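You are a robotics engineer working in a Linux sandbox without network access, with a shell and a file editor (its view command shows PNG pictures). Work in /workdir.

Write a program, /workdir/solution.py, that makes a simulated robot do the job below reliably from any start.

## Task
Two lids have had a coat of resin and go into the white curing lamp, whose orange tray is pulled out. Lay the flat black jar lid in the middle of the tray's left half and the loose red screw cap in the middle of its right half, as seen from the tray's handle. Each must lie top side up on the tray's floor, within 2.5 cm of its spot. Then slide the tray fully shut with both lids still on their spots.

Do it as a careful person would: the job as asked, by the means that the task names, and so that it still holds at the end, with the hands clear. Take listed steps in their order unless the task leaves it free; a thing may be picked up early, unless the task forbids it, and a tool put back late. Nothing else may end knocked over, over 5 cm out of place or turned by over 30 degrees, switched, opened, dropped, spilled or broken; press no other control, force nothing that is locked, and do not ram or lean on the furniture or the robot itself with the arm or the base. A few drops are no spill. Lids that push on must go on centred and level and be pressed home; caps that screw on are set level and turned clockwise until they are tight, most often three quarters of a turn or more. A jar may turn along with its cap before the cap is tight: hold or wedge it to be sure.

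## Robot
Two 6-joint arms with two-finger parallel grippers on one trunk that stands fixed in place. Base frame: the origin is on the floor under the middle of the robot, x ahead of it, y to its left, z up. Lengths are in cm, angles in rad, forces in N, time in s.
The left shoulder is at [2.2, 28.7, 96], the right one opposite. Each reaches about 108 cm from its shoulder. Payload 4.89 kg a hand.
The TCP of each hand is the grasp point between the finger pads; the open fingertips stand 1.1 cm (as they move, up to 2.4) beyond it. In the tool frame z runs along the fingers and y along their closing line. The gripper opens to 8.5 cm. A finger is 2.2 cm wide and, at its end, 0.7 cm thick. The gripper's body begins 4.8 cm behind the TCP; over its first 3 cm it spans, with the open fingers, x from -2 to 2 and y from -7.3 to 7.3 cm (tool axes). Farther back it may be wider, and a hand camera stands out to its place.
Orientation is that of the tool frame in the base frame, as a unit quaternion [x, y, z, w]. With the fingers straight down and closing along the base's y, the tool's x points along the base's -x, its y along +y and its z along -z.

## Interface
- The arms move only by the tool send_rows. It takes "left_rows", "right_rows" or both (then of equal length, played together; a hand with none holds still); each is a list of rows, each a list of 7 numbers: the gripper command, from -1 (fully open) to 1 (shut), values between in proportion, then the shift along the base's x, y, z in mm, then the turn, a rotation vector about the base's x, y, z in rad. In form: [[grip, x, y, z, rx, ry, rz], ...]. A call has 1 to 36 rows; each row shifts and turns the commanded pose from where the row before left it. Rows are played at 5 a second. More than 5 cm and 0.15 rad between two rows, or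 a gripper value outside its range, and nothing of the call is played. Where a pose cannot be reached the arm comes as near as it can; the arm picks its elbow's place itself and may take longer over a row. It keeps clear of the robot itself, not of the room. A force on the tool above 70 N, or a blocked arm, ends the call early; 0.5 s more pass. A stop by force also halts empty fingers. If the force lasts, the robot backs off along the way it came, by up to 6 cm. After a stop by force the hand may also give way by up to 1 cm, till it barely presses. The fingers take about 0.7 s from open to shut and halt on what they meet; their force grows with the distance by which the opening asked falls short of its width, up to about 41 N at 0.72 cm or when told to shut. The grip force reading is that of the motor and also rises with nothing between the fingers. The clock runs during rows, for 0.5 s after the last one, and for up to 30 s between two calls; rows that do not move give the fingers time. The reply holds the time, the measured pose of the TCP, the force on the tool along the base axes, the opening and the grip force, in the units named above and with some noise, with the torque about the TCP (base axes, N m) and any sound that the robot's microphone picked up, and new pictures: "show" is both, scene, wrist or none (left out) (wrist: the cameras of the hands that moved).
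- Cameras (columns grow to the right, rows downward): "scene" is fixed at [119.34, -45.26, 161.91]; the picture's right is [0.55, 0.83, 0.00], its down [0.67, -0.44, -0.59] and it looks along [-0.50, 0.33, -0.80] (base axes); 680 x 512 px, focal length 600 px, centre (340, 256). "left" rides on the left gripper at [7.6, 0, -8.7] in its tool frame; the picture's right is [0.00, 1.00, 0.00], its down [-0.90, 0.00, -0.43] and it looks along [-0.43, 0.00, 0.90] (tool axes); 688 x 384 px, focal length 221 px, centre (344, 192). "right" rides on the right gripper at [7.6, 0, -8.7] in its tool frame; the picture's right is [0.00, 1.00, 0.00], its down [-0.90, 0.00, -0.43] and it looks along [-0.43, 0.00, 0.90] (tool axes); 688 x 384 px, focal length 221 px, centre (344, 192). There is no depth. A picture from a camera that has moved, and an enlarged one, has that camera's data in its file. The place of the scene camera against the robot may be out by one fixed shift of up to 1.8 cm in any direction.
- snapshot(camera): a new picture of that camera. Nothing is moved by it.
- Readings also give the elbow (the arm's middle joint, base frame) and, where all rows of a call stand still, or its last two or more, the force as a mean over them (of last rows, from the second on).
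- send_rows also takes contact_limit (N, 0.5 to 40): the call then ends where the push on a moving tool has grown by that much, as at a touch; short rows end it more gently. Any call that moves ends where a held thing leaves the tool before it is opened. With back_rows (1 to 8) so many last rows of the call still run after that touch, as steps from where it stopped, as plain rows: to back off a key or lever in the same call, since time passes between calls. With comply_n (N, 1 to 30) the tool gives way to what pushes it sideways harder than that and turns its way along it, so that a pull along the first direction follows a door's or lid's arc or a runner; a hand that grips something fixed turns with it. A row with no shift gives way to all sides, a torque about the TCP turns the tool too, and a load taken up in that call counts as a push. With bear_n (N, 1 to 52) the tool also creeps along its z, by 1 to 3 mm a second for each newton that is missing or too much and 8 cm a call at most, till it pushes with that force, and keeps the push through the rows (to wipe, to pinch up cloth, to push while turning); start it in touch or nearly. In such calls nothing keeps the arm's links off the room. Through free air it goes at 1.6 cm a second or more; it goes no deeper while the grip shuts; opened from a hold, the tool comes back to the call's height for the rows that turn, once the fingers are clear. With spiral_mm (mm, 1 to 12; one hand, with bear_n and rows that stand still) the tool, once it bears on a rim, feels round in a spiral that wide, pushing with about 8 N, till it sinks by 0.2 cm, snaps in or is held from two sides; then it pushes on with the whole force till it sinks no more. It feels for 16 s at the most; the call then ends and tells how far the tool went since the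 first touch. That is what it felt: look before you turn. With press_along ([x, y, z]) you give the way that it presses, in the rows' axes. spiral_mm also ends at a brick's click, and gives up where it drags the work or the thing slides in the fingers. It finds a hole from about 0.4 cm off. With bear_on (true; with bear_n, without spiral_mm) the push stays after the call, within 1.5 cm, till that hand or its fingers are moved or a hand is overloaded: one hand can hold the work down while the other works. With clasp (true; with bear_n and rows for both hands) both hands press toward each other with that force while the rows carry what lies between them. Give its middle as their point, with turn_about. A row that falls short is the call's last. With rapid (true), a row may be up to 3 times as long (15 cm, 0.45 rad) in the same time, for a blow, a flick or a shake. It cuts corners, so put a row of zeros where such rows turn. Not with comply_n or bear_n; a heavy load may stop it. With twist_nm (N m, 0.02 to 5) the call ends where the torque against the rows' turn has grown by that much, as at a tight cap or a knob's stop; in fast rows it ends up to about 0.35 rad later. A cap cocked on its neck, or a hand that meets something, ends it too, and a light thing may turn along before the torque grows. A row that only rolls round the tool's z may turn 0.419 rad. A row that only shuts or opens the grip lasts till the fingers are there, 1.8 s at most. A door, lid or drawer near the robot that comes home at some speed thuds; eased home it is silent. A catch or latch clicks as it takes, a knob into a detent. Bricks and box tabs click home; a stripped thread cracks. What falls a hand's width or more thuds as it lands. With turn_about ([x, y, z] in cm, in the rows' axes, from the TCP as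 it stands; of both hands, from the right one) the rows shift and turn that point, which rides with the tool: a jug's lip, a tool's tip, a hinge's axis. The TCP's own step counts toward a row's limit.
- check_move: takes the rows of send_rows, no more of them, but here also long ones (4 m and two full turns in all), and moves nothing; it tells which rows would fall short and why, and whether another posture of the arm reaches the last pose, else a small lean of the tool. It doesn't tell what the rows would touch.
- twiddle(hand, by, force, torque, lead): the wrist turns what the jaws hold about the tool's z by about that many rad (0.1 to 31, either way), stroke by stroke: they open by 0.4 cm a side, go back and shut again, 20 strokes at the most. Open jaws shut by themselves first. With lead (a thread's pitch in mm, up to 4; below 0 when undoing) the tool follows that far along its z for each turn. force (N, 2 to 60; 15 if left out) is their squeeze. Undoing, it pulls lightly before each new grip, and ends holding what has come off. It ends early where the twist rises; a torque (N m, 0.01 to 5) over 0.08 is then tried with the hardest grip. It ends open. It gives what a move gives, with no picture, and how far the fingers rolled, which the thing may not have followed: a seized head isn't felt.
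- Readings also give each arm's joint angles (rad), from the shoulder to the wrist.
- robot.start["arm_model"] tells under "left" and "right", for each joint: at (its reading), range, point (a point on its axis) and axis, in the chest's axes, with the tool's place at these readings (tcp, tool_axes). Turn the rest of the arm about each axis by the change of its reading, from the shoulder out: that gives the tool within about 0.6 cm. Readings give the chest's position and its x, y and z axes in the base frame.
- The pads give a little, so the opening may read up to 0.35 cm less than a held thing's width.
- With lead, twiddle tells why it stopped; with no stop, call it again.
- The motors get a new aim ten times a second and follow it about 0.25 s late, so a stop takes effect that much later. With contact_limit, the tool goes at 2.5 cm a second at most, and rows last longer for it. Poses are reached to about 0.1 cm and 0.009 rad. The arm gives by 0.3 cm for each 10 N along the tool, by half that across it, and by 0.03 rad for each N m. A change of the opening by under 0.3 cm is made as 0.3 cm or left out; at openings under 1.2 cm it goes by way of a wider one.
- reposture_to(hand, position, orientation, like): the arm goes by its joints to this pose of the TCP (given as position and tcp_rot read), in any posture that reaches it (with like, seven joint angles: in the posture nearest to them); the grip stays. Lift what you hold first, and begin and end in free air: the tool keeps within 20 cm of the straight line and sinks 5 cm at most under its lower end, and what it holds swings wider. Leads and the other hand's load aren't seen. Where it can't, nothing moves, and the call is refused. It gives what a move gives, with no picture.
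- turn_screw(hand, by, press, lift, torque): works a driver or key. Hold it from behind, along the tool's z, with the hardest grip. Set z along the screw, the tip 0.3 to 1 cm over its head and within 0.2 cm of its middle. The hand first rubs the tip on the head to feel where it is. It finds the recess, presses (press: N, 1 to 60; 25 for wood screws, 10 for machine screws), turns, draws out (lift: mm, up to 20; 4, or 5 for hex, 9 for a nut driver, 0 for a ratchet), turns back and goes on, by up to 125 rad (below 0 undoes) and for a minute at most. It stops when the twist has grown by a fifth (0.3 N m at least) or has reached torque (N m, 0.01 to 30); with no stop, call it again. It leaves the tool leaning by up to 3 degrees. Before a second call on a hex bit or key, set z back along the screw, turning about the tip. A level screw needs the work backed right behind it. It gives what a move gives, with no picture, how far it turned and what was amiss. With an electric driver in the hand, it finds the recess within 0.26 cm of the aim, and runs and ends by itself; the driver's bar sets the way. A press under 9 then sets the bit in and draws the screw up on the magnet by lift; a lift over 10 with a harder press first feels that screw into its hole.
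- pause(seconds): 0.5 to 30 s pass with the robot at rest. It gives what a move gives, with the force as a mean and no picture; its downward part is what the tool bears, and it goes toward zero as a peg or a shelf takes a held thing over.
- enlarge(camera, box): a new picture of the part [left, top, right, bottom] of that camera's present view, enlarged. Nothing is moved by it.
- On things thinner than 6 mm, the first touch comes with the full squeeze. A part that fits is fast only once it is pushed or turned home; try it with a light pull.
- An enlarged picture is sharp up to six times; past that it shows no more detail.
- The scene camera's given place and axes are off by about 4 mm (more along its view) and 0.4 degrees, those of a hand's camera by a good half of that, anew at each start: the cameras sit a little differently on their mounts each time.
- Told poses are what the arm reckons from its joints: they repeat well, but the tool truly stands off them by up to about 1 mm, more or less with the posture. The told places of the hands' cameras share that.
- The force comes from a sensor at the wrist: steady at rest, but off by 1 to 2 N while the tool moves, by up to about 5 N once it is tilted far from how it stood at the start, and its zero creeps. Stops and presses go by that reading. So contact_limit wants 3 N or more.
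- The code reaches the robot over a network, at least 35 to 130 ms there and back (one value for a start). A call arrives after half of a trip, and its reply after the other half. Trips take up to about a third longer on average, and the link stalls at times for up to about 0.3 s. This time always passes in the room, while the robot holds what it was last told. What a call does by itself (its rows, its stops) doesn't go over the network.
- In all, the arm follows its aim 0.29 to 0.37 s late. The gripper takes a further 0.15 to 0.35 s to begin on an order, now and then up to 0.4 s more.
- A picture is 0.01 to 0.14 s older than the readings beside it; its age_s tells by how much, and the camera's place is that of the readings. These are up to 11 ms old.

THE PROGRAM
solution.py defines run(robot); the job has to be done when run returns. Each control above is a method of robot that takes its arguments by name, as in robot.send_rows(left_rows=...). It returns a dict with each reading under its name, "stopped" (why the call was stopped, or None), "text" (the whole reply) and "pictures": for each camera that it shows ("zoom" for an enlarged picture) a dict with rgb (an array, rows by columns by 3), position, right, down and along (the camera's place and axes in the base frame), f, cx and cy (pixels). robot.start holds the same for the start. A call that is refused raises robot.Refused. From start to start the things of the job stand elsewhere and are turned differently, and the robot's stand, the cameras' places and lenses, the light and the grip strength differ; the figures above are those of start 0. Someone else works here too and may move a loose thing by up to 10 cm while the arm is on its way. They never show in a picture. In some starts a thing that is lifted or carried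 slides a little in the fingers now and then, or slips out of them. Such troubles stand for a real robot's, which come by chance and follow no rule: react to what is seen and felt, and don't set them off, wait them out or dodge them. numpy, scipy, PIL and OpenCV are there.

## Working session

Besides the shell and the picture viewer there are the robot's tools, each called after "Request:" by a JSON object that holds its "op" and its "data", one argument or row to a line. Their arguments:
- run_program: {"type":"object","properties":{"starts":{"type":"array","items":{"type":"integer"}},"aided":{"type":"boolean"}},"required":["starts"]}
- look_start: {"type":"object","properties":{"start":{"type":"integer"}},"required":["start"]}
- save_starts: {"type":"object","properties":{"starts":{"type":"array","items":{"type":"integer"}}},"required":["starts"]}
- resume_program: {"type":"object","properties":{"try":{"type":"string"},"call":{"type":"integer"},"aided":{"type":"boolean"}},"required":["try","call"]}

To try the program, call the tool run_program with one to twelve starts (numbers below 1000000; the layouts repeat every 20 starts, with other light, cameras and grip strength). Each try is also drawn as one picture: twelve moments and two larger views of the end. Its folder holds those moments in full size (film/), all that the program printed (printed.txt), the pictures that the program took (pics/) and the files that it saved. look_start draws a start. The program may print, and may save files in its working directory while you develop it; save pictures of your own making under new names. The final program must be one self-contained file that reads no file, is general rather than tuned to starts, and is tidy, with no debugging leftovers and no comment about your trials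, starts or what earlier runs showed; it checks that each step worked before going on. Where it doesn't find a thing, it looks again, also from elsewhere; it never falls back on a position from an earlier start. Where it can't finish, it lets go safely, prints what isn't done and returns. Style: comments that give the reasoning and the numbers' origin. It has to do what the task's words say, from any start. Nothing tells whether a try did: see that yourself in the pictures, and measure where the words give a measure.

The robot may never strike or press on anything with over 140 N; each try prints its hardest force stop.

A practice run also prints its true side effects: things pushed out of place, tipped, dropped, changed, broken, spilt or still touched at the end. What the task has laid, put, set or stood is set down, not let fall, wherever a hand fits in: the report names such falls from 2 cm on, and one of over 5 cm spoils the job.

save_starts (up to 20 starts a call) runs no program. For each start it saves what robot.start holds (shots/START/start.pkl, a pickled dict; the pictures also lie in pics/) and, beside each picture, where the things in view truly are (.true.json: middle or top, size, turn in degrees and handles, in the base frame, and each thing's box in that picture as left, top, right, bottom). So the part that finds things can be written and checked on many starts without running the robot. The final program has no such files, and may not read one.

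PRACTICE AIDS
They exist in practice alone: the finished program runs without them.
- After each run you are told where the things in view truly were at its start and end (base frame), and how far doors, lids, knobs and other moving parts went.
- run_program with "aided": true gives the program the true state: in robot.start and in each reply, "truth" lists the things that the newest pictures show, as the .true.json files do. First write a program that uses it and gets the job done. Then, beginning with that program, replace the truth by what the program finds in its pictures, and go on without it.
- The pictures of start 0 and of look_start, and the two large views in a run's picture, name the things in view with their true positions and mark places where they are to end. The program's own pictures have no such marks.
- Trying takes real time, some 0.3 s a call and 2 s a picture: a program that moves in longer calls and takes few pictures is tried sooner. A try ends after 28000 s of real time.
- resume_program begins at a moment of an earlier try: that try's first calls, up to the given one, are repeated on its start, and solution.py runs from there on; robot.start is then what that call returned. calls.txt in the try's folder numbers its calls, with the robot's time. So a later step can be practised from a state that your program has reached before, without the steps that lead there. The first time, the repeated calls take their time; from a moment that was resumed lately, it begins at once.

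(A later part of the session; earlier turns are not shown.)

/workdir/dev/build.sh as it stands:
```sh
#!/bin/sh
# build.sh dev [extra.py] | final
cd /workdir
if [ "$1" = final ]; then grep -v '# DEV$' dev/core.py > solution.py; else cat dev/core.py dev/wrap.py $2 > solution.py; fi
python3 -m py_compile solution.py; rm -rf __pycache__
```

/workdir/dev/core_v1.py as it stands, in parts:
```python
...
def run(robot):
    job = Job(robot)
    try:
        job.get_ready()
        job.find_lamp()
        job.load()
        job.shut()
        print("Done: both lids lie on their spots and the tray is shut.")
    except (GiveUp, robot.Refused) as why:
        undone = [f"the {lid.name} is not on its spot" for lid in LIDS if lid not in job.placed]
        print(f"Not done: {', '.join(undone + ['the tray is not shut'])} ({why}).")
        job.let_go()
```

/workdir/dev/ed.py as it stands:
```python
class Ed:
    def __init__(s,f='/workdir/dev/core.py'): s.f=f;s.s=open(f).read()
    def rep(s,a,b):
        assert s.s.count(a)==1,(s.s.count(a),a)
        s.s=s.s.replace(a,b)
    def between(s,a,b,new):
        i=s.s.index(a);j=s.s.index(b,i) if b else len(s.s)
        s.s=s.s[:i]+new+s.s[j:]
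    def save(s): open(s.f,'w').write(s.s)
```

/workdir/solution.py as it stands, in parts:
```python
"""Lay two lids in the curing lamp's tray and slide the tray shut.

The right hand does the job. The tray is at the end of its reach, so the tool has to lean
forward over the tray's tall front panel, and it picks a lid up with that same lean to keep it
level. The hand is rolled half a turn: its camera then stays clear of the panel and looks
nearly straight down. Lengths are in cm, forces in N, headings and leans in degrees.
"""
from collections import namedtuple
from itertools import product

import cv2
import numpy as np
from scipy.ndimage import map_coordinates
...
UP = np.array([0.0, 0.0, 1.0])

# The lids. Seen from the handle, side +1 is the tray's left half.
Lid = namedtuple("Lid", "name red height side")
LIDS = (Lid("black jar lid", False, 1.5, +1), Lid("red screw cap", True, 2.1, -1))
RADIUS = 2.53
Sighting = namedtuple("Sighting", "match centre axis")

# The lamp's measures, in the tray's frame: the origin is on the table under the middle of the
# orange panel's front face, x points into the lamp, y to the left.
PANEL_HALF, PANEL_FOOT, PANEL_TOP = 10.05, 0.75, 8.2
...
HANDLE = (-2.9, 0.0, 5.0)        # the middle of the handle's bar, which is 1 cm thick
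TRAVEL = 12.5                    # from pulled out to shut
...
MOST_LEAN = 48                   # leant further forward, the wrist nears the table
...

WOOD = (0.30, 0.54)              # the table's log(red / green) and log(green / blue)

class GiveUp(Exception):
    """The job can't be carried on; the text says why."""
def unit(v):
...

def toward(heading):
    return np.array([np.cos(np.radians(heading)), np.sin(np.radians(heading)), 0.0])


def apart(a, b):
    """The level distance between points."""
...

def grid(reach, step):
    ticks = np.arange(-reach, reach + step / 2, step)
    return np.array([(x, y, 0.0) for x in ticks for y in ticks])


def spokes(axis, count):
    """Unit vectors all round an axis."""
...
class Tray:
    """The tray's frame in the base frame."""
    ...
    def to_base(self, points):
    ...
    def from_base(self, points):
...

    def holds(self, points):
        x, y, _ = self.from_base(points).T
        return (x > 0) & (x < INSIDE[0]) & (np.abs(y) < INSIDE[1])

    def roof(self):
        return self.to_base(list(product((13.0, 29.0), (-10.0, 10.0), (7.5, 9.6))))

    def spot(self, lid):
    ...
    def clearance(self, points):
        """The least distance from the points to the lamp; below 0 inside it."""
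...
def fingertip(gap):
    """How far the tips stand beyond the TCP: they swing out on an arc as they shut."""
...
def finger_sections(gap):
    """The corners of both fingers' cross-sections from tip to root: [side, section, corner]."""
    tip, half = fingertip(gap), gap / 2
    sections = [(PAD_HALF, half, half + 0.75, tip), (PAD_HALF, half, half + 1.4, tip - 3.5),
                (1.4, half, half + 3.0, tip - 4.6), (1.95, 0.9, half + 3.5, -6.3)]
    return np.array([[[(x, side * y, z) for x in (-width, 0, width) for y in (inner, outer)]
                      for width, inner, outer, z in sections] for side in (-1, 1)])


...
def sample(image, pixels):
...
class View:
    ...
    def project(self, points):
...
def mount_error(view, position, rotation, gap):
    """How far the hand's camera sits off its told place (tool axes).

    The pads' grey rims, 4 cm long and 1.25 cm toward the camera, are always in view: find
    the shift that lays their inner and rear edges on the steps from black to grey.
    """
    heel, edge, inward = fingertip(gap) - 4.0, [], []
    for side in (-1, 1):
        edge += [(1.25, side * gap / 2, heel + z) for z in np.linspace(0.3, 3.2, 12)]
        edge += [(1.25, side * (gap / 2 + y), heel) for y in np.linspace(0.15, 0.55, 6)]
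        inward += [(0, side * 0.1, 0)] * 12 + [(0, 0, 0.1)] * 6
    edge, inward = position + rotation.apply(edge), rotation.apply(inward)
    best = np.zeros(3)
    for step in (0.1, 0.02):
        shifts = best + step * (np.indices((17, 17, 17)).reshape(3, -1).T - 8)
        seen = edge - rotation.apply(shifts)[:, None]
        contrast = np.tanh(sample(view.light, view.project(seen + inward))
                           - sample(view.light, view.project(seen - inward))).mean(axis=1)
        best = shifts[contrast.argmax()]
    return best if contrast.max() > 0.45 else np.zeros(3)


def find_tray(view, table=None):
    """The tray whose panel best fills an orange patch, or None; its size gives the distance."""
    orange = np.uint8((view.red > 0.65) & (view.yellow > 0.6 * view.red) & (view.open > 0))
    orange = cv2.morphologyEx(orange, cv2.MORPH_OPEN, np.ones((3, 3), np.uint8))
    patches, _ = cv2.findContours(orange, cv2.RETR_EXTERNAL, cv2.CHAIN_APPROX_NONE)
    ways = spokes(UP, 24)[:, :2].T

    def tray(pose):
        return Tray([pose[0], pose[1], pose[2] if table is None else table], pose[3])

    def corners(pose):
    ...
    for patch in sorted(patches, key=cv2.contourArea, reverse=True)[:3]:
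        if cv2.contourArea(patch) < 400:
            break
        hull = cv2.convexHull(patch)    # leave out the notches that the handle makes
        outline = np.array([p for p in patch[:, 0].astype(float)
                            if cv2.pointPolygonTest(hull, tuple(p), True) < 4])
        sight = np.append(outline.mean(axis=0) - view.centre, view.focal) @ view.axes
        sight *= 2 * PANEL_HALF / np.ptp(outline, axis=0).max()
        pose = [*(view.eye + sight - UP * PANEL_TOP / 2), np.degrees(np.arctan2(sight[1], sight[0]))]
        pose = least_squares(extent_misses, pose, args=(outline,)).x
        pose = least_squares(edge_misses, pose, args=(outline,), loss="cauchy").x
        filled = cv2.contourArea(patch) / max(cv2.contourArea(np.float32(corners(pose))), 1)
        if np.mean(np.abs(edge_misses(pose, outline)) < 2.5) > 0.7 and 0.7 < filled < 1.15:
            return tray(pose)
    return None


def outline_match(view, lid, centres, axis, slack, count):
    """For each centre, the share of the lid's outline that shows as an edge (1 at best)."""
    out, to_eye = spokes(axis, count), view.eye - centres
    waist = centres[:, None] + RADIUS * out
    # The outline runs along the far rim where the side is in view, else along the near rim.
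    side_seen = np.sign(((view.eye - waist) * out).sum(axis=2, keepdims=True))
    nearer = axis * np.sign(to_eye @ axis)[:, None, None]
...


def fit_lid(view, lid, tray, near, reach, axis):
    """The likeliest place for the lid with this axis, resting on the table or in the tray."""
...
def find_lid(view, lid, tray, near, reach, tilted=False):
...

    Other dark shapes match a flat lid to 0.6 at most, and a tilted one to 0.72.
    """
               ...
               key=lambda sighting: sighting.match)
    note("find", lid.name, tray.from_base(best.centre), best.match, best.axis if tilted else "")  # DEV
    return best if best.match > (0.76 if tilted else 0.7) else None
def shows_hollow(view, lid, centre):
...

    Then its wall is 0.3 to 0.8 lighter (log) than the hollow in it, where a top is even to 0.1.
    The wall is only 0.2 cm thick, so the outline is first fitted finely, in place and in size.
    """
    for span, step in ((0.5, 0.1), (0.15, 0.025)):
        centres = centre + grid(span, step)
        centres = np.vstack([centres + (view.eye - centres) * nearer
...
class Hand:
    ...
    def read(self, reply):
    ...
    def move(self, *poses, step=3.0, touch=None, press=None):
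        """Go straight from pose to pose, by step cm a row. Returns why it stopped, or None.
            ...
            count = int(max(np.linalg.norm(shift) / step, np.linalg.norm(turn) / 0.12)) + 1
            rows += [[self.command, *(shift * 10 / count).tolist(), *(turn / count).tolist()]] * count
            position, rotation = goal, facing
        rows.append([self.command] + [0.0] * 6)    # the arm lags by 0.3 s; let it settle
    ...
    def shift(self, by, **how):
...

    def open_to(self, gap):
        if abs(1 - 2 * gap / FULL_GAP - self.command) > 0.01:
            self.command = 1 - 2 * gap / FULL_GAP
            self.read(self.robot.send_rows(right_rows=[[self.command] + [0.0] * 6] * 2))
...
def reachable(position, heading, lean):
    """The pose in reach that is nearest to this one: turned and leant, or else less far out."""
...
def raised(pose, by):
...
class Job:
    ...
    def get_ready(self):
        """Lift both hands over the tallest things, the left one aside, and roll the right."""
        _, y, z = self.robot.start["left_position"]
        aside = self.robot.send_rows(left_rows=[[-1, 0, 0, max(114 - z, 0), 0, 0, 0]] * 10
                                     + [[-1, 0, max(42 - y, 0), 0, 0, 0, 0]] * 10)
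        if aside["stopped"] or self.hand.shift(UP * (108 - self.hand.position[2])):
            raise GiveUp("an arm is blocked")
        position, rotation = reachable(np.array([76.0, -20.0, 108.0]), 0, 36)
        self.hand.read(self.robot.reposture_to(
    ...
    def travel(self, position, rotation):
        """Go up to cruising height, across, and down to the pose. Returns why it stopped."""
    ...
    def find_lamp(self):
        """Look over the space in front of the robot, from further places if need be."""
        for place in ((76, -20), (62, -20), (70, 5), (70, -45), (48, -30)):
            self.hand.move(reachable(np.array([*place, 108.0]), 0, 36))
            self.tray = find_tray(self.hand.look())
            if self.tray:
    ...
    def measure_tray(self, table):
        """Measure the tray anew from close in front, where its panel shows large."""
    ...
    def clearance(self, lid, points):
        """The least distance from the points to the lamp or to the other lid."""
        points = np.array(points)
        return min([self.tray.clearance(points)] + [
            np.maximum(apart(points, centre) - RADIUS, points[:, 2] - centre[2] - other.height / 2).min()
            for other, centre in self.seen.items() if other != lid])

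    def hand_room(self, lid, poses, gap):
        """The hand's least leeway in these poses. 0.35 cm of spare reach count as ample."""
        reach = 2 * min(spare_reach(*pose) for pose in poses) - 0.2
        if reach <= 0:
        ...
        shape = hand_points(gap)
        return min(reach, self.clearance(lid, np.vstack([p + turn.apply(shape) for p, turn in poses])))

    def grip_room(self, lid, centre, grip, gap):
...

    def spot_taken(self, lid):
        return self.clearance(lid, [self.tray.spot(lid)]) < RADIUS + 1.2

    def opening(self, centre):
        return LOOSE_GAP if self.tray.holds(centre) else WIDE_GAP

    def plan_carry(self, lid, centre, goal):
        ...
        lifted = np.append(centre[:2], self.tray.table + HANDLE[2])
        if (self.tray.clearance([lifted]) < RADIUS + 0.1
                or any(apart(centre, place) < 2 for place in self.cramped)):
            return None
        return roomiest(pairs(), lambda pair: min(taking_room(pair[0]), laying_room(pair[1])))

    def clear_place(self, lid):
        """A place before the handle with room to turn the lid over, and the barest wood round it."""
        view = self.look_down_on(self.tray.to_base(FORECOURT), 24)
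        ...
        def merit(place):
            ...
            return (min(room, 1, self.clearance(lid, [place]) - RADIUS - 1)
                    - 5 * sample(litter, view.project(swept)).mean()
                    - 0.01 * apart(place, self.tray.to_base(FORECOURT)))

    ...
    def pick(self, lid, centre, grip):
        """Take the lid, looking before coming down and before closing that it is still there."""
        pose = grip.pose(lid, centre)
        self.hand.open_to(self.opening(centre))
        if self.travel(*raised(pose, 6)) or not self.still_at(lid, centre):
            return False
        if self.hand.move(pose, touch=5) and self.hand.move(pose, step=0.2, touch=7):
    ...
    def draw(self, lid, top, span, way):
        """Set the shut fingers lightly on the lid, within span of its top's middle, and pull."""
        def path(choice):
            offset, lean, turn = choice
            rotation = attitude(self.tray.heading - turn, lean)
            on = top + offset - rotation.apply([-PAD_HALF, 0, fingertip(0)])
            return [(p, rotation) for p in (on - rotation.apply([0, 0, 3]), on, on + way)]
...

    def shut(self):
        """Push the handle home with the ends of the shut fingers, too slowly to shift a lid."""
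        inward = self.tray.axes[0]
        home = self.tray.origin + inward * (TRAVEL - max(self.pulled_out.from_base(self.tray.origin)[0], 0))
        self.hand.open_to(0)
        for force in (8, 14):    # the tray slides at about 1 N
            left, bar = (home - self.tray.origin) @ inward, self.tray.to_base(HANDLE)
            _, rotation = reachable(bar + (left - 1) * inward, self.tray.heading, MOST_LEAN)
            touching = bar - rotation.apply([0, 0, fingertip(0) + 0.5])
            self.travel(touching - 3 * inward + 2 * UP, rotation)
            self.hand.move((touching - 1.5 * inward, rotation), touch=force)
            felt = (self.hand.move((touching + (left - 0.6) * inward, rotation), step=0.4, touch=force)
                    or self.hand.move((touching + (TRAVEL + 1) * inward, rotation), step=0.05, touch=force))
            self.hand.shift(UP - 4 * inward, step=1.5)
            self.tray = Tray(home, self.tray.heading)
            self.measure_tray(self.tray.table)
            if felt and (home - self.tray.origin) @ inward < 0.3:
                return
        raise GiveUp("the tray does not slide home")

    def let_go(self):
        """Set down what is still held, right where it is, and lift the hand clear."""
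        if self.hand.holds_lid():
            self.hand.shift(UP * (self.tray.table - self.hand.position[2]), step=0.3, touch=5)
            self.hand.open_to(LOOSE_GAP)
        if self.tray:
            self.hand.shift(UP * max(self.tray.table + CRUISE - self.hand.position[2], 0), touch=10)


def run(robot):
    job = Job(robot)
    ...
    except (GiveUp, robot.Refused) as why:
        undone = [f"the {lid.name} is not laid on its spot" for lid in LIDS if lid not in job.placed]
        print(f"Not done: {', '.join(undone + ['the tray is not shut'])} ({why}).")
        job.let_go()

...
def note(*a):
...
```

Request:
{"op": "run_program", "data": {
  "starts": [71,74],
  "aided": true
}}

```text
start 71: the program ran to its end; ended at 258 s after 163 calls; force stops 0; side effects: none; picture: runs/015_start71/film.png
truly, at the start (base frame, cm): jar lid middle [77.0, -10.0, 78.7], turned -90.0 degrees; curing lamp tray top [100.9, -17.0, 79.3], turned -90.0 degrees; resin canister cap middle [80.0, -24.0, 79.0], turned -90.0 degrees; curing lamp drawer middle [98.2, -17.0, 80.8], slid to 12.5 (shut 0.0, open 12.5); resin coaster middle [68.0, -3.0, 78.4], turned -50.0 degrees; spray bottle middle [40.0, 13.0, 91.5], turned -70.0 degrees; wax tin middle [52.0, -2.0, 79.2], turned -90.0 degrees; sanding block middle [68.0, -30.0, 79.5], turned -10.0 degrees; coaster mould middle [86.0, 25.0, 79.1], turned -90.0 degrees; dosing cup middle [44.0, 30.0, 82.1], turned -90.0 degrees; felt polishing pad middle [54.0, -14.0, 80.2], turned -90.0 degrees; resin coaster middle [67.0, -16.0, 78.4], turned -10.0 degrees; cotton cloth middle [36.2, -24.2, 78.1], its own corners [[23.1, -12.5, 78.1], [24.3, -36.4, 78.1], [48.5, -35.4, 78.1], [47.3, -11.5, 78.1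]], 100% lying open; coaster mould middle [99.0, 24.0, 79.1], turned -90.0 degrees; stirring stick middle [32.0, -1.0, 78.1], turned -87.0 degrees; sponge middle [30.0, 28.0, 79.6]
truly, at the end (base frame, cm): jar lid middle [101.4, -13.1, 80.2], turned -89.0 degrees; curing lamp tray top [101.0, -17.0, 79.3], turned -90.0 degrees; resin canister cap middle [103.5, -20.9, 80.5], turned -90.0 degrees; curing lamp drawer middle [98.2, -17.0, 80.8], slid to 12.42 (shut 0.0, open 12.5); start key middle [111.0, -21.5, 87.5], slid to -0.0 (shut 0.0, open 0.2); curing lamp middle [115.0, -17.0, 82.7], turned -90.0 degrees; spirit level middle [102.0, -2.0, 80.0], turned -2.0 degrees; latex glove middle [56.9, 57.8, 84.6]; latex glove middle [56.0, 60.6, 85.3]; glove box middle [57.3, 56.9, 81.3], turned -84.0 degrees; sanding block middle [68.0, -30.0, 79.5], turned -10.0 degrees; resin coaster middle [67.0, -16.0, 78.4], turned -10.0 degrees; dosing cup middle [44.0, 30.0, 82.1], turned -90.0 degrees; resin coaster middle [68.0, -3.0, 78.4], turned -50.0 degrees; coaster mould middle [86.0, 25.0, 79.1], turned -90.0 degrees
truly, parts that move: curing lamp drawer slides from 0 (shut) to 125 (open) mm: 125 at the start, 124.2 to 125 on the way, 124.2 at the end; start key slides from 0 (shut) to 2 (open) mm: -0 at the start, -0 to -0 on the way, -0 at the end
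Not done: the red screw cap is not laid on its spot, the tray is not shut (test).

start 74: the program ran to its end; ended at 265 s after 161 calls; force stops 0; side effects: none; picture: runs/015_start74/film.png
truly, at the start (base frame, cm): jar lid middle [77.0, -5.0, 78.7], turned -90.0 degrees; curing lamp tray top [100.9, -12.0, 79.3], turned -90.0 degrees; resin canister cap middle [80.0, -19.0, 79.0], turned -90.0 degrees; curing lamp drawer middle [98.2, -12.0, 80.8], slid to 12.5 (shut 0.0, open 12.5); spray bottle trigger middle [38.7, 21.4, 100.5], turned to -0.0 degrees (shut 0.0, open 20.0); spray bottle middle [40.0, 18.0, 91.5], turned -70.0 degrees; wax tin middle [52.0, 3.0, 79.2], turned -90.0 degrees; resin coaster middle [68.0, 2.0, 78.4], turned -50.0 degrees; sanding block middle [68.0, -25.0, 79.5], turned -10.0 degrees; felt polishing pad middle [54.0, -9.0, 80.2], turned -90.0 degrees; dosing cup middle [44.0, 35.0, 82.1], turned -90.0 degrees; cotton cloth middle [36.2, -19.2, 78.1], its own corners [[23.1, -7.5, 78.1], [24.3, -31.4, 78.1], [48.5, -30.4, 78.1], [47.3, -6.5, 78.1]], 100% lying open; stirring stick middle [32.0, 4.0, 78.1], turned -87.0 degrees; resin coaster middle [67.0, -11.0, 78.4], turned -10.0 degrees; stirring stick middle [28.5, 4.0, 78.1], turned -91.0 degrees; stirring stick middle [25.0, 4.0, 78.1], turned -95.0 degrees
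truly, at the end (base frame, cm): jar lid middle [113.8, -8.0, 80.2], turned -90.0 degrees; curing lamp tray top [113.4, -12.0, 79.3], turned -90.0 degrees; resin canister cap middle [115.3, -16.0, 80.5], turned -90.0 degrees; curing lamp drawer middle [110.7, -12.0, 80.8], slid to -0.0 (shut 0.0, open 12.5); start key middle [111.0, -16.5, 87.5], slid to -0.0 (shut 0.0, open 0.2); curing lamp middle [115.0, -12.0, 82.7], turned -90.0 degrees; spirit level middle [102.0, 3.0, 80.0], turned -2.0 degrees; spray bottle trigger middle [38.7, 21.4, 100.5], turned to -0.0 degrees (shut 0.0, open 20.0); resin coaster middle [67.0, -11.0, 78.4], turned -10.0 degrees; dosing cup middle [44.0, 35.0, 82.1], turned -90.0 degrees; sanding block middle [68.0, -25.0, 79.5], turned -10.0 degrees; resin coaster middle [68.0, 2.0, 78.4], turned -50.0 degrees; latex glove middle [56.9, 62.8, 84.6]; latex glove middle [55.9, 65.6, 85.3]; glove box middle [57.3, 61.9, 81.3], turned -84.0 degrees; spray bottle middle [40.0, 18.0, 91.5], turned -70.0 degrees
truly, parts that move: curing lamp drawer slides from 0 (shut) to 125 (open) mm: 125 at the start, -0 to 125 on the way, -0 at the end; spray bottle trigger turns from 0 (shut) to 20 (open) degrees: -0 at the start, -0 to -0 on the way, -0 at the end; start key slides from 0 (shut) to 2 (open) mm: -0 at the start, -0 to -0 on the way, -0 at the end
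Done: both lids lie on their spots and the tray is shut.
```

```bash
cd /workdir; python3 dev/story.py 015; grep -v 'pic[0-9]\|# tray\|# hollow\|measure_tray\|look_down_on\|# plan' runs/015_start71/steps.txt | cut -c1-175 | awk '/BRING red/{c=1} c' | tail -72
```

```text
015_start71
   bla [-17. 6.9 0.8] 0 12.50 : h0.03 CHAOS
   bla [-17. 7.1 0.8] 0 12.50 : h0.05 CHAOS STOP:move<pick<carry
   bla [-17. 6.9 0.8] 0 12.50 : h0.04 CHAOS
   bla [-17. 7. 0.8] 0 12.50 : h0.04 CHAOS
   bla [-16.9 6.9 0.8] 0 12.49 : h0.03
   red [-14.1 -6.9 1.1] 0 12.45 : h0.04 CHAOS SHORT h0.02
   red [-14.1 -6.9 1.1] 0 12.45 : h0.04 CHAOS h0.04
   red [-14.2 -6.8 1.1] 0 12.45 : h0.04 CHAOS STOP:move<pick<carry h0.02
   red [-14.2 -6.8 1.1] 0 12.45 : h0.04 CHAOS h0.03
   red [-14. -6.9 1.1] 0 12.44 : h0.03 CHAOS h0.03
   red [ 9.5 -3.8 2.6] 0 12.43 : h0.03 CHAOS STOP:move<shift<let_go
015_start74
   bla [-16.9 6.8 0.8] 0 12.50 : h0.04 CHAOS
   bla [-17. 6.9 0.8] 0 12.50 : h0.05 CHAOS STOP:move<pick<carry
   bla [-16.9 6.7 0.8] 0 12.50 : h0.03 CHAOS
   bla [-16.9 6.8 0.8] 0 12.50 : h0.05 CHAOS SHORT
   bla [-16.9 6.7 0.8] 0 12.44 : h0.03 h0.02
   red [-14. -7. 1.1] 0 12.43 : h0.02 CHAOS SHORT h0.02
   red [-14. -7.1 1.1] 0 12.43 : h0.02 CHAOS h0.03
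   red [ 5.4 -3.8 2.6] 0 12.43 : h0.03 CHAOS STOP:move<pick<carry h0.03
   red [ 5.5 -3.9 2.6] 0 12.37 : h0.03 CHAOS SHORT h0.02
   red [ 5.5 -3.9 2.6] 0 12.36 : h0.03 CHAOS SHORT h-0.00 h-0.09
      # CHAOS ((0, -8, 0), 1, 0)
126.4 open_to<pick<carry [77.99, -24.17, 90.0] gap 7.08 F[0.3, -0.2, -0.6] [([101.4, -13.1, 80.2], 0), ([80.0, -24.0, 79.0], 0), 12.45] 
127.9 move<travel<pick [78.48, -29.21, 90.09] gap 7.08 F[-0.1, 0.0, -1.4] [([101.4, -13.1, 80.2], 0), ([80.0, -24.0, 79.0], 0), 12.45] 
      # fell short
      # find black jar lid [7.3  3.85 2.15] 0.92 
      # BRING red [-14.1  -6.9   1.1] 0 12.45
      # find red screw cap [-14.15  -6.97   1.05] 0.99 
      # find black jar lid [-0.19  3.91  0.75] 0.14 
      # CHAOS ((1.9, 0, 0), 2, 0)
137.9 move<travel<pick [81.54, -24.01, 86.47] gap 7.08 F[0.5, -0.2, -0.1] [([101.4, -13.1, 80.2], 0), ([80.0, -24.0, 79.0], 0), 12.45] 
141.3 move<pick<carry [81.51, -24.02, 80.35] gap 7.08 F[1.0, 0.1, 0.1] [([101.4, -13.1, 80.2], 0), ([80.0, -24.0, 79.0], 0), 12.45] 
143.7 open_to<close_on_lid<pick [81.51, -24.01, 80.37] gap 4.75 F[0.7, -0.2, -0.1] [([101.4, -13.1, 80.2], 0), ([79.9, -23.9, 79.1], 0), 12.45] 
145.1 open_to<close_on_lid<pick [81.51, -24.01, 80.37] gap 5.85 F[0.4, -0.1, -0.2] [([101.4, -13.1, 80.2], 0), ([79.9, -23.9, 79.0], 0), 12.45] 
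      # find black jar lid [7.3  3.8  2.15] 0.91 
      # BRING red [-14.2  -6.8   1.1] 0 12.45
      # find red screw cap [-14.18  -6.82   1.05] 0.99 
      # find black jar lid [-0.53  5.78  0.75] 0.08 
      # CHAOS ((-6, 0, 0), 1, 0)
154.8 open_to<pick<carry [77.95, -24.03, 90.09] gap 7.05 F[0.0, 0.9, -1.2] [([101.4, -13.1, 80.2], 0), ([79.9, -23.9, 79.0], 0), 12.45] 
156.8 move<travel<pick [73.57, -23.91, 86.42] gap 7.05 F[0.0, -0.1, 0.1] [([101.4, -13.1, 80.2], 0), ([79.9, -23.9, 79.0], 0), 12.45] 
159.3 move<pick<carry [73.54, -23.87, 82.83] gap 7.08 F[0.1, -0.1, 0.2] [([101.4, -13.1, 80.2], 0), ([79.9, -23.9, 79.0], 0), 12.45] ['stopped in row 2 (right hand): the force
160.7 move<pick<carry [73.56, -23.89, 82.83] gap 7.08 F[0.9, 0.8, 1.7] [([101.4, -13.1, 80.2], 0), ([79.9, -23.9, 79.0], 0), 12.45] ['stopped in row 4 (right hand): the force 
      # find black jar lid [7.3  3.85 2.15] 0.92 
      # BRING red [-14.2  -6.8   1.1] 0 12.45
      # find red screw cap [-14.17  -6.84   1.05] 0.99 
      # find black jar lid [-0.18  3.76  0.75] 0.15 
      # CHAOS ((0, 0, 0), 0, (0, 6.0, 0))
171.1 move<travel<pick [79.63, -23.98, 86.44] gap 7.05 F[0.8, -0.3, -0.6] [([101.4, -13.1, 80.2], 0), ([79.9, -23.9, 79.0], 0), 12.45] 
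      # find red screw cap [-14.11  -6.79   1.05] 0.99 
174.5 move<pick<carry [79.58, -23.87, 80.38] gap 7.05 F[0.6, -0.2, -0.1] [([101.4, -13.1, 80.2], 0), ([79.9, -23.9, 79.0], 0), 12.45] 
      # find red screw cap [-14.12  -6.84   1.05] 0.99 
176.4 open_to<close_on_lid<pick [79.58, -23.87, 80.38] gap 5.08 F[0.4, -0.1, 0.0] [([101.4, -13.1, 80.2], 0), ([79.9, -23.9, 79.1], 0), 12.45] 
180.0 move<travel<carry [100.28, -14.93, 90.09] gap 5.08 F[0.4, 0.2, -0.8] [([101.4, -13.1, 80.2], 0), ([100.6, -14.9, 88.8], 0), 12.45] 
183.9 move<lower<carry [101.14, -14.86, 83.28] gap 5.08 F[0.5, 0.6, 0.2] [([101.4, -13.1, 80.2], 0), ([101.5, -14.9, 82.0], 0), 12.43] ['stopped in row 4 (right hand): the for
185.3 move<lower<carry [101.13, -14.85, 83.28] gap 5.08 F[0.4, 0.7, 0.5] [([101.4, -13.1, 80.2], 0), ([101.5, -14.8, 82.0], 0), 12.43] ['stopped in row 4 (right hand): the for
187.0 move<lower<carry [101.12, -14.85, 83.28] gap 5.08 F[0.3, 0.6, 0.6] [([101.4, -13.1, 80.2], 0), ([101.5, -14.8, 82.0], 0), 12.44] ['stopped in row 6 (right hand): the for
190.3 move<travel<carry [79.61, -23.89, 90.06] gap 5.08 F[1.0, 0.0, -1.1] [([101.4, -13.1, 80.2], 0), ([80.0, -23.9, 88.7], 0), 12.44] 
194.8 move<lower<carry [79.58, -23.9, 81.32] gap 5.08 F[-0.2, 0.1, -1.0] [([101.4, -13.1, 80.2], 0), ([80.0, -23.9, 80.0], 0), 12.44] 
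197.6 move<lower<carry [79.59, -23.93, 80.39] gap 5.08 F[0.7, -0.4, 0.5] [([101.4, -13.1, 80.2], 0), ([80.0, -23.9, 79.1], 0), 12.44] ['stopped in row 11 (right hand): the for
198.9 open_to<carry<carry [79.59, -23.94, 80.4] gap 5.88 F[0.1, 0.1, -0.1] [([101.4, -13.1, 80.2], 0), ([80.0, -23.9, 79.0], 0), 12.44] 
201.3 move<carry<carry [79.58, -23.93, 90.03] gap 5.88 F[0.5, 0.1, -0.9] [([101.4, -13.1, 80.2], 0), ([80.0, -23.9, 79.0], 0), 12.44] 
      # find black jar lid [7.35 3.8  2.15] 0.91 
      # BRING red [-14.   -6.9   1.1] 0 12.44
      # find red screw cap [-14.08  -6.99   1.05] 0.99 
      # find black jar lid [-0.56  4.24  0.75] 0.09 
      # CHAOS ((0, 0, 0), 0, (1.9, 0, 0))
210.4 open_to<pick<carry [77.94, -23.89, 90.06] gap 7.08 F[0.0, 0.1, -0.5] [([101.4, -13.1, 80.2], 0), ([80.0, -23.9, 79.0], 0), 12.44] 
212.4 move<travel<pick [79.56, -23.97, 86.39] gap 7.08 F[0.3, 0.1, -0.1] [([101.4, -13.1, 80.2], 0), ([80.0, -23.9, 79.0], 0), 12.44] 
      # find red screw cap [-14.03  -6.99   1.05] 0.99 
215.8 move<pick<carry [79.64, -23.85, 80.41] gap 7.08 F[-0.2, -0.9, 0.2] [([101.4, -13.1, 80.2], 0), ([80.0, -23.9, 79.0], 0), 12.44] 
      # find red screw cap [-14.08  -6.99   1.05] 0.99 
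218.2 open_to<close_on_lid<pick [79.64, -23.87, 80.42] gap 5.08 F[0.4, -0.5, 0.0] [([101.4, -13.1, 80.2], 0), ([80.0, -23.9, 79.1], 0), 12.44] 
221.7 move<travel<carry [102.01, -20.88, 90.07] gap 5.08 F[0.4, -0.8, -0.9] [([101.4, -13.1, 80.2], 0), ([102.3, -20.9, 88.7], 0), 12.44] 
225.6 move<lower<carry [103.02, -20.89, 82.78] gap 5.08 F[0.1, -0.4, -0.7] [([101.4, -13.1, 80.2], 0), ([103.4, -20.9, 81.4], 1), 12.44] 
228.4 move<lower<carry [103.12, -20.87, 81.85] gap 5.08 F[0.6, -0.7, 0.4] [([101.4, -13.1, 80.2], 0), ([103.5, -20.9, 80.5], 1), 12.43] ['stopped in row 11 (right hand): the f
230.0 open_to<carry<carry [103.12, -20.87, 81.85] gap 5.88 F[0.8, -0.2, 0.3] [([101.4, -13.1, 80.2], 0), ([103.5, -20.9, 80.5], 0), 12.43] 
232.1 move<carry<carry [102.11, -20.94, 90.11] gap 5.88 F[-0.3, 0.0, -1.1] [([101.4, -13.1, 80.2], 0), ([103.5, -20.9, 80.5], 0), 12.43] 
      # find black jar lid [7.35 3.75 2.15] 0.92 
      # find red screw cap [ 9.4  -3.95  2.45] 0.98 
      # BRING red [ 9.5 -3.8  2.6] 0 12.43
      # find red screw cap [ 9.4  -3.89  2.45] 0.99 
      # find black jar lid [13.56 -6.98  2.15] 0.42 
      # CHAOS giveup
241.3 move<travel<pick [103.08, -20.99, 87.8] gap 5.88 F[0.3, 0.0, -0.7] [([101.4, -13.1, 80.2], 0), ([103.5, -20.9, 80.5], 0), 12.43] 
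      # find red screw cap [ 9.4  -3.94  2.45] 0.98 
244.8 move<pick<carry [103.05, -20.93, 81.87] gap 5.88 F[0.2, -0.6, -0.5] [([101.4, -13.1, 80.2], 0), ([103.5, -20.9, 80.5], 0), 12.43] 
      # find red screw cap [ 9.35 -3.94  2.45] 0.98 
246.4 open_to<close_on_lid<pick [103.05, -20.93, 81.87] gap 5.08 F[0.1, -0.4, -0.4] [([101.4, -13.1, 80.2], 0), ([103.5, -20.9, 80.5], 0), 12.43] 
247.8 move<shift<carry [103.11, -20.93, 86.83] gap 5.08 F[-0.3, -0.4, -1.2] [([101.4, -13.1, 80.2], 0), ([103.5, -20.9, 85.4], 0), 12.43] 
252.3 move<shift<let_go [103.07, -20.9, 81.86] gap 5.08 F[0.4, -0.4, 0.4] [([101.4, -13.1, 80.2], 0), ([103.5, -20.9, 80.5], 0), 12.42] ['stopped in row 20 (right hand): the f
253.6 open_to<let_go [103.07, -20.9, 81.85] gap 5.88 F[-0.1, -0.5, -0.2] [([101.4, -13.1, 80.2], 0), ([103.5, -20.9, 80.5], 0), 12.42] 
257.9 move<shift<let_go [103.1, -20.86, 90.1] gap 5.88 F[0.0, -0.6, -1.5] [([101.4, -13.1, 80.2], 0), ([103.5, -20.9, 80.5], 0), 12.42] 
```

```bash
cd /workdir; cat > /tmp/e.py <<'EOF'
import sys; sys.path.insert(0,'/workdir/dev')
from ed import Ed
e=Ed()
e.between('"""Lay two lids','from collections','''"""Lay two lids in the curing lamp's tray and slide the tray shut.

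The right hand does the job. The tray is at the end of its reach, so the tool has to lean
forward over the tray's tall front panel, and it picks a lid up with that same lean to keep it
level. The hand is rolled half a turn: its camera then stays clear of the panel and looks
nearly straight down.

Only the things' shapes and colours are known beforehand; every place comes from that camera.
A lid may be moved or may fall at any time, so each step begins with a look at how it lies.
Lengths are in cm, forces in N, headings and leans in degrees.
"""
''')
e.rep("# The lids. Seen from the handle, side +1 is the tray's left half.","# The lids, with their measured sizes. Seen from the handle, side +1 is the tray's left half.")
e.rep('''RADIUS = 2.53
''','''RADIUS = 2.53                    # of both
''')
e.rep('''# The lamp's measures, in the tray's frame: the origin is on the table under the middle of the
# orange panel's front face, x points into the lamp, y to the left.''','''# The lamp's measured shape, in the tray's frame: the origin is on the table under the middle
# of the orange panel's front face, x points into the lamp, y to the left.''')
e.rep('''def toward(heading):
''','''def toward(heading):
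    """The level unit vector of a heading; 0 is ahead, 90 to the left."""
''')
e.rep('''def grid(reach, step):
''','''def grid(reach, step):
    """Level offsets that fill a square."""
''')
e.rep('''    def holds(self, points):
''','''    def holds(self, points):
        """Whether the points are over the tray's floor."""
''')
e.rep('''    def roof(self):
''','''    def roof(self):
        """The corners of the housing's roof."""
''')
e.rep('''    """The corners of both fingers' cross-sections from tip to root: [side, section, corner]."""
''','''    """The corners of both fingers' cross-sections from tip to root: [side, section, corner].

    A finger is 0.7 cm thick at its end; its links spread to 3.5 cm outside the pad's face.
    """
''')
e.rep('''    the shift that lays their inner and rear edges on the steps from black to grey.
''','''    the shift that lays their inner and rear edges on the steps from black to grey. Without
    a clear step, the told place stands.
''')
e.rep('''    """The tray whose panel best fills an orange patch, or None; its size gives the distance."""
''','''    """The tray whose panel fills an orange patch, or None; the panel's size gives its distance.

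    Orange is over twice as red as the wood, and yellower than the cap. The fit goes by the
    patch's extent, then by its edges, and counts if most of the outline lies within 2.5 px.
    """
''')
e.rep('''        pose = [*(view.eye + sight - UP * PANEL_TOP / 2), np.degrees(np.arctan2(sight[1], sight[0]))]
''','''        facing_us = np.degrees(np.arctan2(sight[1], sight[0]))
        pose = [*(view.eye + sight - UP * PANEL_TOP / 2), facing_us]
''')
e.rep('''    """For each centre, the share of the lid's outline that shows as an edge (1 at best)."""
''','''    """For each centre, the share of the lid's outline that shows as an edge (1 at best).

    The picture is compared slack cm inside and outside the outline, at count points.
    """
''')
e.between('''    Other dark shapes match a flat''','''    note("find"''','''    A lid shows nearly all of its outline, where a corner or a shadow fits about half of one.
    With many axes to choose from, a chance fit gets better, so the bar is higher then.
    """
    leaning = [unit(out + rise * UP) for out in spokes(UP, 24) for rise in (0.05, 0.5, 1.4)]
    fits = [fit_lid(view, lid, tray, near, reach, axis) for axis in (leaning if tilted else [UP])]
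    best = max(fits, key=lambda sighting: sighting.match)
''')
e.between('''    Then its wall is 0.3 to 0.8''','''    """
    for span, step in ((0.5''','''    A top is evenly lit, but the shaded hollow is 0.3 (log) or more darker than the wall round
    it; the bar lies halfway. The wall is only 0.2 cm thick, so the outline is first fitted
    finely, in place and in size.
''')
e.rep('''            rows += [[self.command, *(shift * 10 / count).tolist(), *(turn / count).tolist()]] * count
''','''            rows += [[self.command] + (np.append(shift * 10, turn) / count).tolist()] * count
''')
e.rep('''    def open_to(self, gap):
''','''    def open_to(self, gap):
        """Set the fingers' gap; rows that do nothing else last till the fingers are there."""
''')
e.rep('''        """Lift both hands over the tallest things, the left one aside, and roll the right."""
        _, y, z = self.robot.start["left_position"]
''','''        """Lift both hands over the tallest things, the left one aside, and roll the right."""
        _, y, z = self.robot.start["left_position"]    # ten rows of so many mm make as many cm
''')
e.rep('''        if aside["stopped"] or self.hand.shift(UP * (108 - self.hand.position[2])):''','''        if aside["stopped"] or self.hand.shift(UP * (SURVEY[0][2] - self.hand.position[2])):''')
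e.rep("reachable(np.array([76.0, -20.0, 108.0]), 0, 36)","reachable(SURVEY[0], 0, SURVEY_LEAN)")
e.rep('''        for place in ((76, -20), (62, -20), (70, 5), (70, -45), (48, -30)):
            self.hand.move(reachable(np.array([*place, 108.0]), 0, 36))
''','''        for place in SURVEY:
            self.hand.move(reachable(place, 0, SURVEY_LEAN))
''')
e.rep('''WOOD = (0.30, 0.54) ''','''# Places from which to look for the lamp: they spread over the arm's range, higher than a
# bottle stands. The camera is tilted by 26 degrees, so it looks 10 ahead of straight down.
SURVEY = np.array([(76, -20, 108), (62, -20, 108), (70, 5, 108), (70, -45, 108), (48, -30, 108)])
SURVEY_LEAN = 36

WOOD = (0.30, 0.54) ''')
e.between('''        points = np.array(points)
        return min([self.tray''','''    def hand_room''','''        points = np.array(points)
        least = self.tray.clearance(points)
        for other in self.seen.keys() - {lid}:
            top = self.seen[other] + UP * other.height / 2
            least = min(least, np.maximum(apart(points, top) - RADIUS, points[:, 2] - top[2]).min())
        return least

''')
e.rep('''        return min(reach, self.clearance(lid, np.vstack([p + turn.apply(shape) for p, turn in poses])))
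''','''        points = np.vstack([position + rotation.apply(shape) for position, rotation in poses])
        return min(reach, self.clearance(lid, points))
''')
e.rep('''    def spot_taken(self, lid):
''','''    def spot_taken(self, lid):
        """Whether the other lid leaves no room on the spot for this one and a finger."""
''')
e.rep('''    def opening(self, centre):
''','''    def is_cramped(self, point):
        return any(apart(point, place) < 2 for place in self.cramped)

    def opening(self, centre):
''')
e.rep('''        if (self.tray.clearance([lifted]) < RADIUS + 0.1
                or any(apart(centre, place) < 2 for place in self.cramped)):
            return None
''','''        if self.tray.clearance([lifted]) < RADIUS + 0.1 or self.is_cramped(centre):
            return None    # it would catch under the handle, or the fingers don't get down
''')
e.rep('''"""A place before the handle with room to turn the lid over, and the barest wood round it."""''','''"""A place before the handle with room to turn the lid over, and bare wood round it."""''')
e.rep('''                    - 5 * sample(litter, view.project(swept)).mean()
''','''                    - 5 * sample(litter, view.project(swept)).mean() - self.is_cramped(place)
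''')
e.rep('''        """Take the lid, looking before coming down and before closing that it is still there."""
''','''        """Take the lid, looking before coming down and before closing that it is still there.

        The force reading wavers by 2 N, so only a second, firmer touch counts as an obstacle.
        """
''')
e.rep('''        """Set the shut fingers lightly on the lid, within span of its top's middle, and pull."""
''','''        """Set the shut fingers lightly on the lid, within span of its top's middle, and pull.

        3.5 N is about the least push that the force reading can keep up.
        """
''')
e.between('''    def shut(self):''','''    def let_go''','''    def shut(self):
        """Push the handle home with the ends of the shut fingers, too slowly to shift a lid.

        The last 0.6 cm go at a creep. The tray is shut if its stop is felt and the panel is
        then seen to have gone the whole way.
        """
        inward = self.tray.axes[0]
        gone = max(self.pulled_out.from_base(self.tray.origin)[0], 0)
        home = self.tray.origin + inward * (TRAVEL - gone)
        self.hand.open_to(0)
        for force in (8, 14):    # the tray slides at about 1 N
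            to_go, bar = (home - self.tray.origin) @ inward, self.tray.to_base(HANDLE)
            _, rotation = reachable(bar + (to_go - 1) * inward, self.tray.heading, MOST_LEAN)
            touching = bar - rotation.apply([0, 0, fingertip(0) + 0.5])
            back, before, nearly, beyond = ((touching + depth * inward, rotation)
                                            for depth in (-3, -1.5, to_go - 0.6, TRAVEL + 1))
            if self.travel(*raised(back, 2)):
                break
            self.hand.move(before, touch=force)
            felt = (self.hand.move(nearly, step=0.4, touch=force)
                    or self.hand.move(beyond, step=0.05, touch=force))
            self.hand.shift(UP - 4 * inward, step=1.5)
            self.tray = Tray(home, self.tray.heading)
            self.measure_tray(self.tray.table)
            if felt and (home - self.tray.origin) @ inward < 0.3:
                self.hand.shift(8 * UP - 10 * inward)    # well clear of the lamp
                return
        raise GiveUp("the tray does not slide home")

''')
e.rep('''        undone = [f"the {lid.name} is not laid on its spot" for lid in LIDS if lid not in job.placed]
        print(f"Not done: {', '.join(undone + ['the tray is not shut'])} ({why}).")
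''','''        undone = [f"the {lid.name} is not on its spot" for lid in LIDS if lid not in job.placed]
        print(f"Not done: {', '.join(undone + ['the tray is not shut'])} ({why}).")
''')
e.save()
EOF
python3 /tmp/e.py && dev/build.sh final && awk 'length>100{print FILENAME": "FNR": "length}' solution.py; python3 -m pyflakes solution.py 2>&1 | head; grep -n 'note(\|DEV\|open(\|truth' solution.py; wc -l solution.py
python3 - <<'EOF'
import ast,re
s=open('/workdir/solution.py').read()
t=ast.parse(s)
names={n.name for n in ast.walk(t) if isinstance(n,(ast.FunctionDef,ast.ClassDef))}|{n.id for n in ast.walk(t) if isinstance(n,ast.Name) and isinstance(n.ctx,ast.Store)}
print([n for n in names if len(re.findall(r'\b'+n+r'\b',s))<2])
EOF
```

```text
python3.13: No module named pyflakes
868 solution.py
['run']
```

Request:
{"op": "run_program", "data": {
  "starts": [100]
}}

```text
start 100: the program ran to its end; ended at 101 s after 58 calls; force stops 0; side effects: none; picture: runs/016_start100/film.png
truly, at the start (base frame, cm): jar lid middle [82.0, -10.0, 78.7], turned -90.0 degrees; curing lamp tray top [105.9, -17.0, 79.3], turned -90.0 degrees; resin canister cap middle [85.0, -24.0, 79.0], turned -90.0 degrees; curing lamp drawer middle [103.2, -17.0, 80.8], slid to 12.5 (shut 0.0, open 12.5); spray bottle trigger middle [43.7, 16.4, 100.5], turned to -0.0 degrees (shut 0.0, open 20.0); sanding block middle [73.0, -30.0, 79.5], turned -10.0 degrees; spray bottle middle [45.0, 13.0, 91.5], turned -70.0 degrees; dosing cup middle [49.0, 30.0, 82.1], turned -90.0 degrees; wax tin middle [57.0, -2.0, 79.2], turned -90.0 degrees; felt polishing pad middle [59.0, -14.0, 80.2], turned -90.0 degrees; resin coaster middle [72.0, -16.0, 78.4], turned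 -10.0 degrees; resin coaster middle [73.0, -3.0, 78.4], turned -50.0 degrees; cotton cloth middle [41.2, -24.2, 78.1], its own corners [[28.1, -12.5, 78.1], [29.3, -36.4, 78.1], [53.5, -35.4, 78.1], [52.3, -11.5, 78.1]], 100% lying open; coaster mould middle [91.0, 25.0, 79.1], turned -90.0 degrees; sponge middle [35.0, 28.0, 79.6]; stirring stick middle [37.0, -1.0, 78.1], turned -87.0 degrees
truly, at the end (base frame, cm): jar lid middle [118.8, -13.1, 80.2], turned -90.0 degrees; resin canister cap middle [118.8, -20.8, 80.5], turned -84.0 degrees; curing lamp drawer middle [115.7, -17.0, 80.8], slid to -0.0 (shut 0.0, open 12.5); start key middle [116.0, -21.5, 87.5], slid to -0.0 (shut 0.0, open 0.2); spirit level middle [107.0, -2.0, 80.0], turned -2.0 degrees; resin coaster middle [72.0, -16.0, 78.4], turned -10.0 degrees; curing lamp middle [120.0, -17.0, 82.7], turned -90.0 degrees; sanding block middle [73.0, -30.0, 79.5], turned -10.0 degrees; resin coaster middle [73.0, -3.0, 78.4], turned -50.0 degrees; latex glove middle [61.9, 57.8, 84.6]; latex glove middle [61.0, 60.6, 85.3]; spray bottle trigger middle [43.7, 16.4, 100.5], turned to -0.0 degrees (shut 0.0, open 20.0); glove box middle [62.3, 56.9, 81.3], turned -84.0 degrees; dosing cup middle [49.0, 30.0, 82.1], turned -90.0 degrees; felt polishing pad middle [59.0, -14.0, 80.2], turned -90.0 degrees; spray bottle middle [45.0, 13.0, 91.5], turned -70.0 degrees
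truly, parts that move: curing lamp drawer slides from 0 (shut) to 125 (open) mm: 125 at the start, -0 to 125 on the way, -0 at the end; spray bottle trigger turns from 0 (shut) to 20 (open) degrees: -0 at the start, -0 to -0 on the way, -0 at the end; start key slides from 0 (shut) to 2 (open) mm: -0 at the start, -0 to -0 on the way, -0 at the end
Done: both lids lie on their spots and the tray is shut.
```

```bash
cd /workdir; cp solution.py dev/final_v1.py; ls runs/016_start100 runs/016_start100/pics | head -40; head -20 runs/016_start100/calls.txt | cut -c1-200
```

```text
runs/016_start100:
calls.txt
film
film.png
pics
printed.txt
solution.py

runs/016_start100/pics:
000_left.json
000_left.png
000_right.json
000_right.png
000_scene.json
000_scene.png
005_right.json
005_right.png
008_right.json
008_right.png
010_right.json
010_right.png
013_right.json
013_right.png
015_right.json
015_right.png
016_zoom.json
016_zoom.png
020_right.json
020_right.png
022_right.json
022_right.png
033_right.json
033_right.png
034_zoom.json
034_zoom.png
036_right.json
036_right.png
039_right.json
039_right.png
040_zoom.json
1 4.8 s send_rows
2 6.3 s send_rows
3 10.4 s reposture_to
4 10.5 s snapshot
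5 11.8 s send_rows
6 11.8 s snapshot
7 14.8 s send_rows
8 14.9 s snapshot
9 17.2 s send_rows
10 17.3 s snapshot
11 19.7 s send_rows
12 19.7 s snapshot
13 19.9 s enlarge
14 21.6 s send_rows
15 23.4 s send_rows
16 23.4 s snapshot
17 26.8 s send_rows
18 26.8 s snapshot
19 28.6 s send_rows
20 32.1 s send_rows
```

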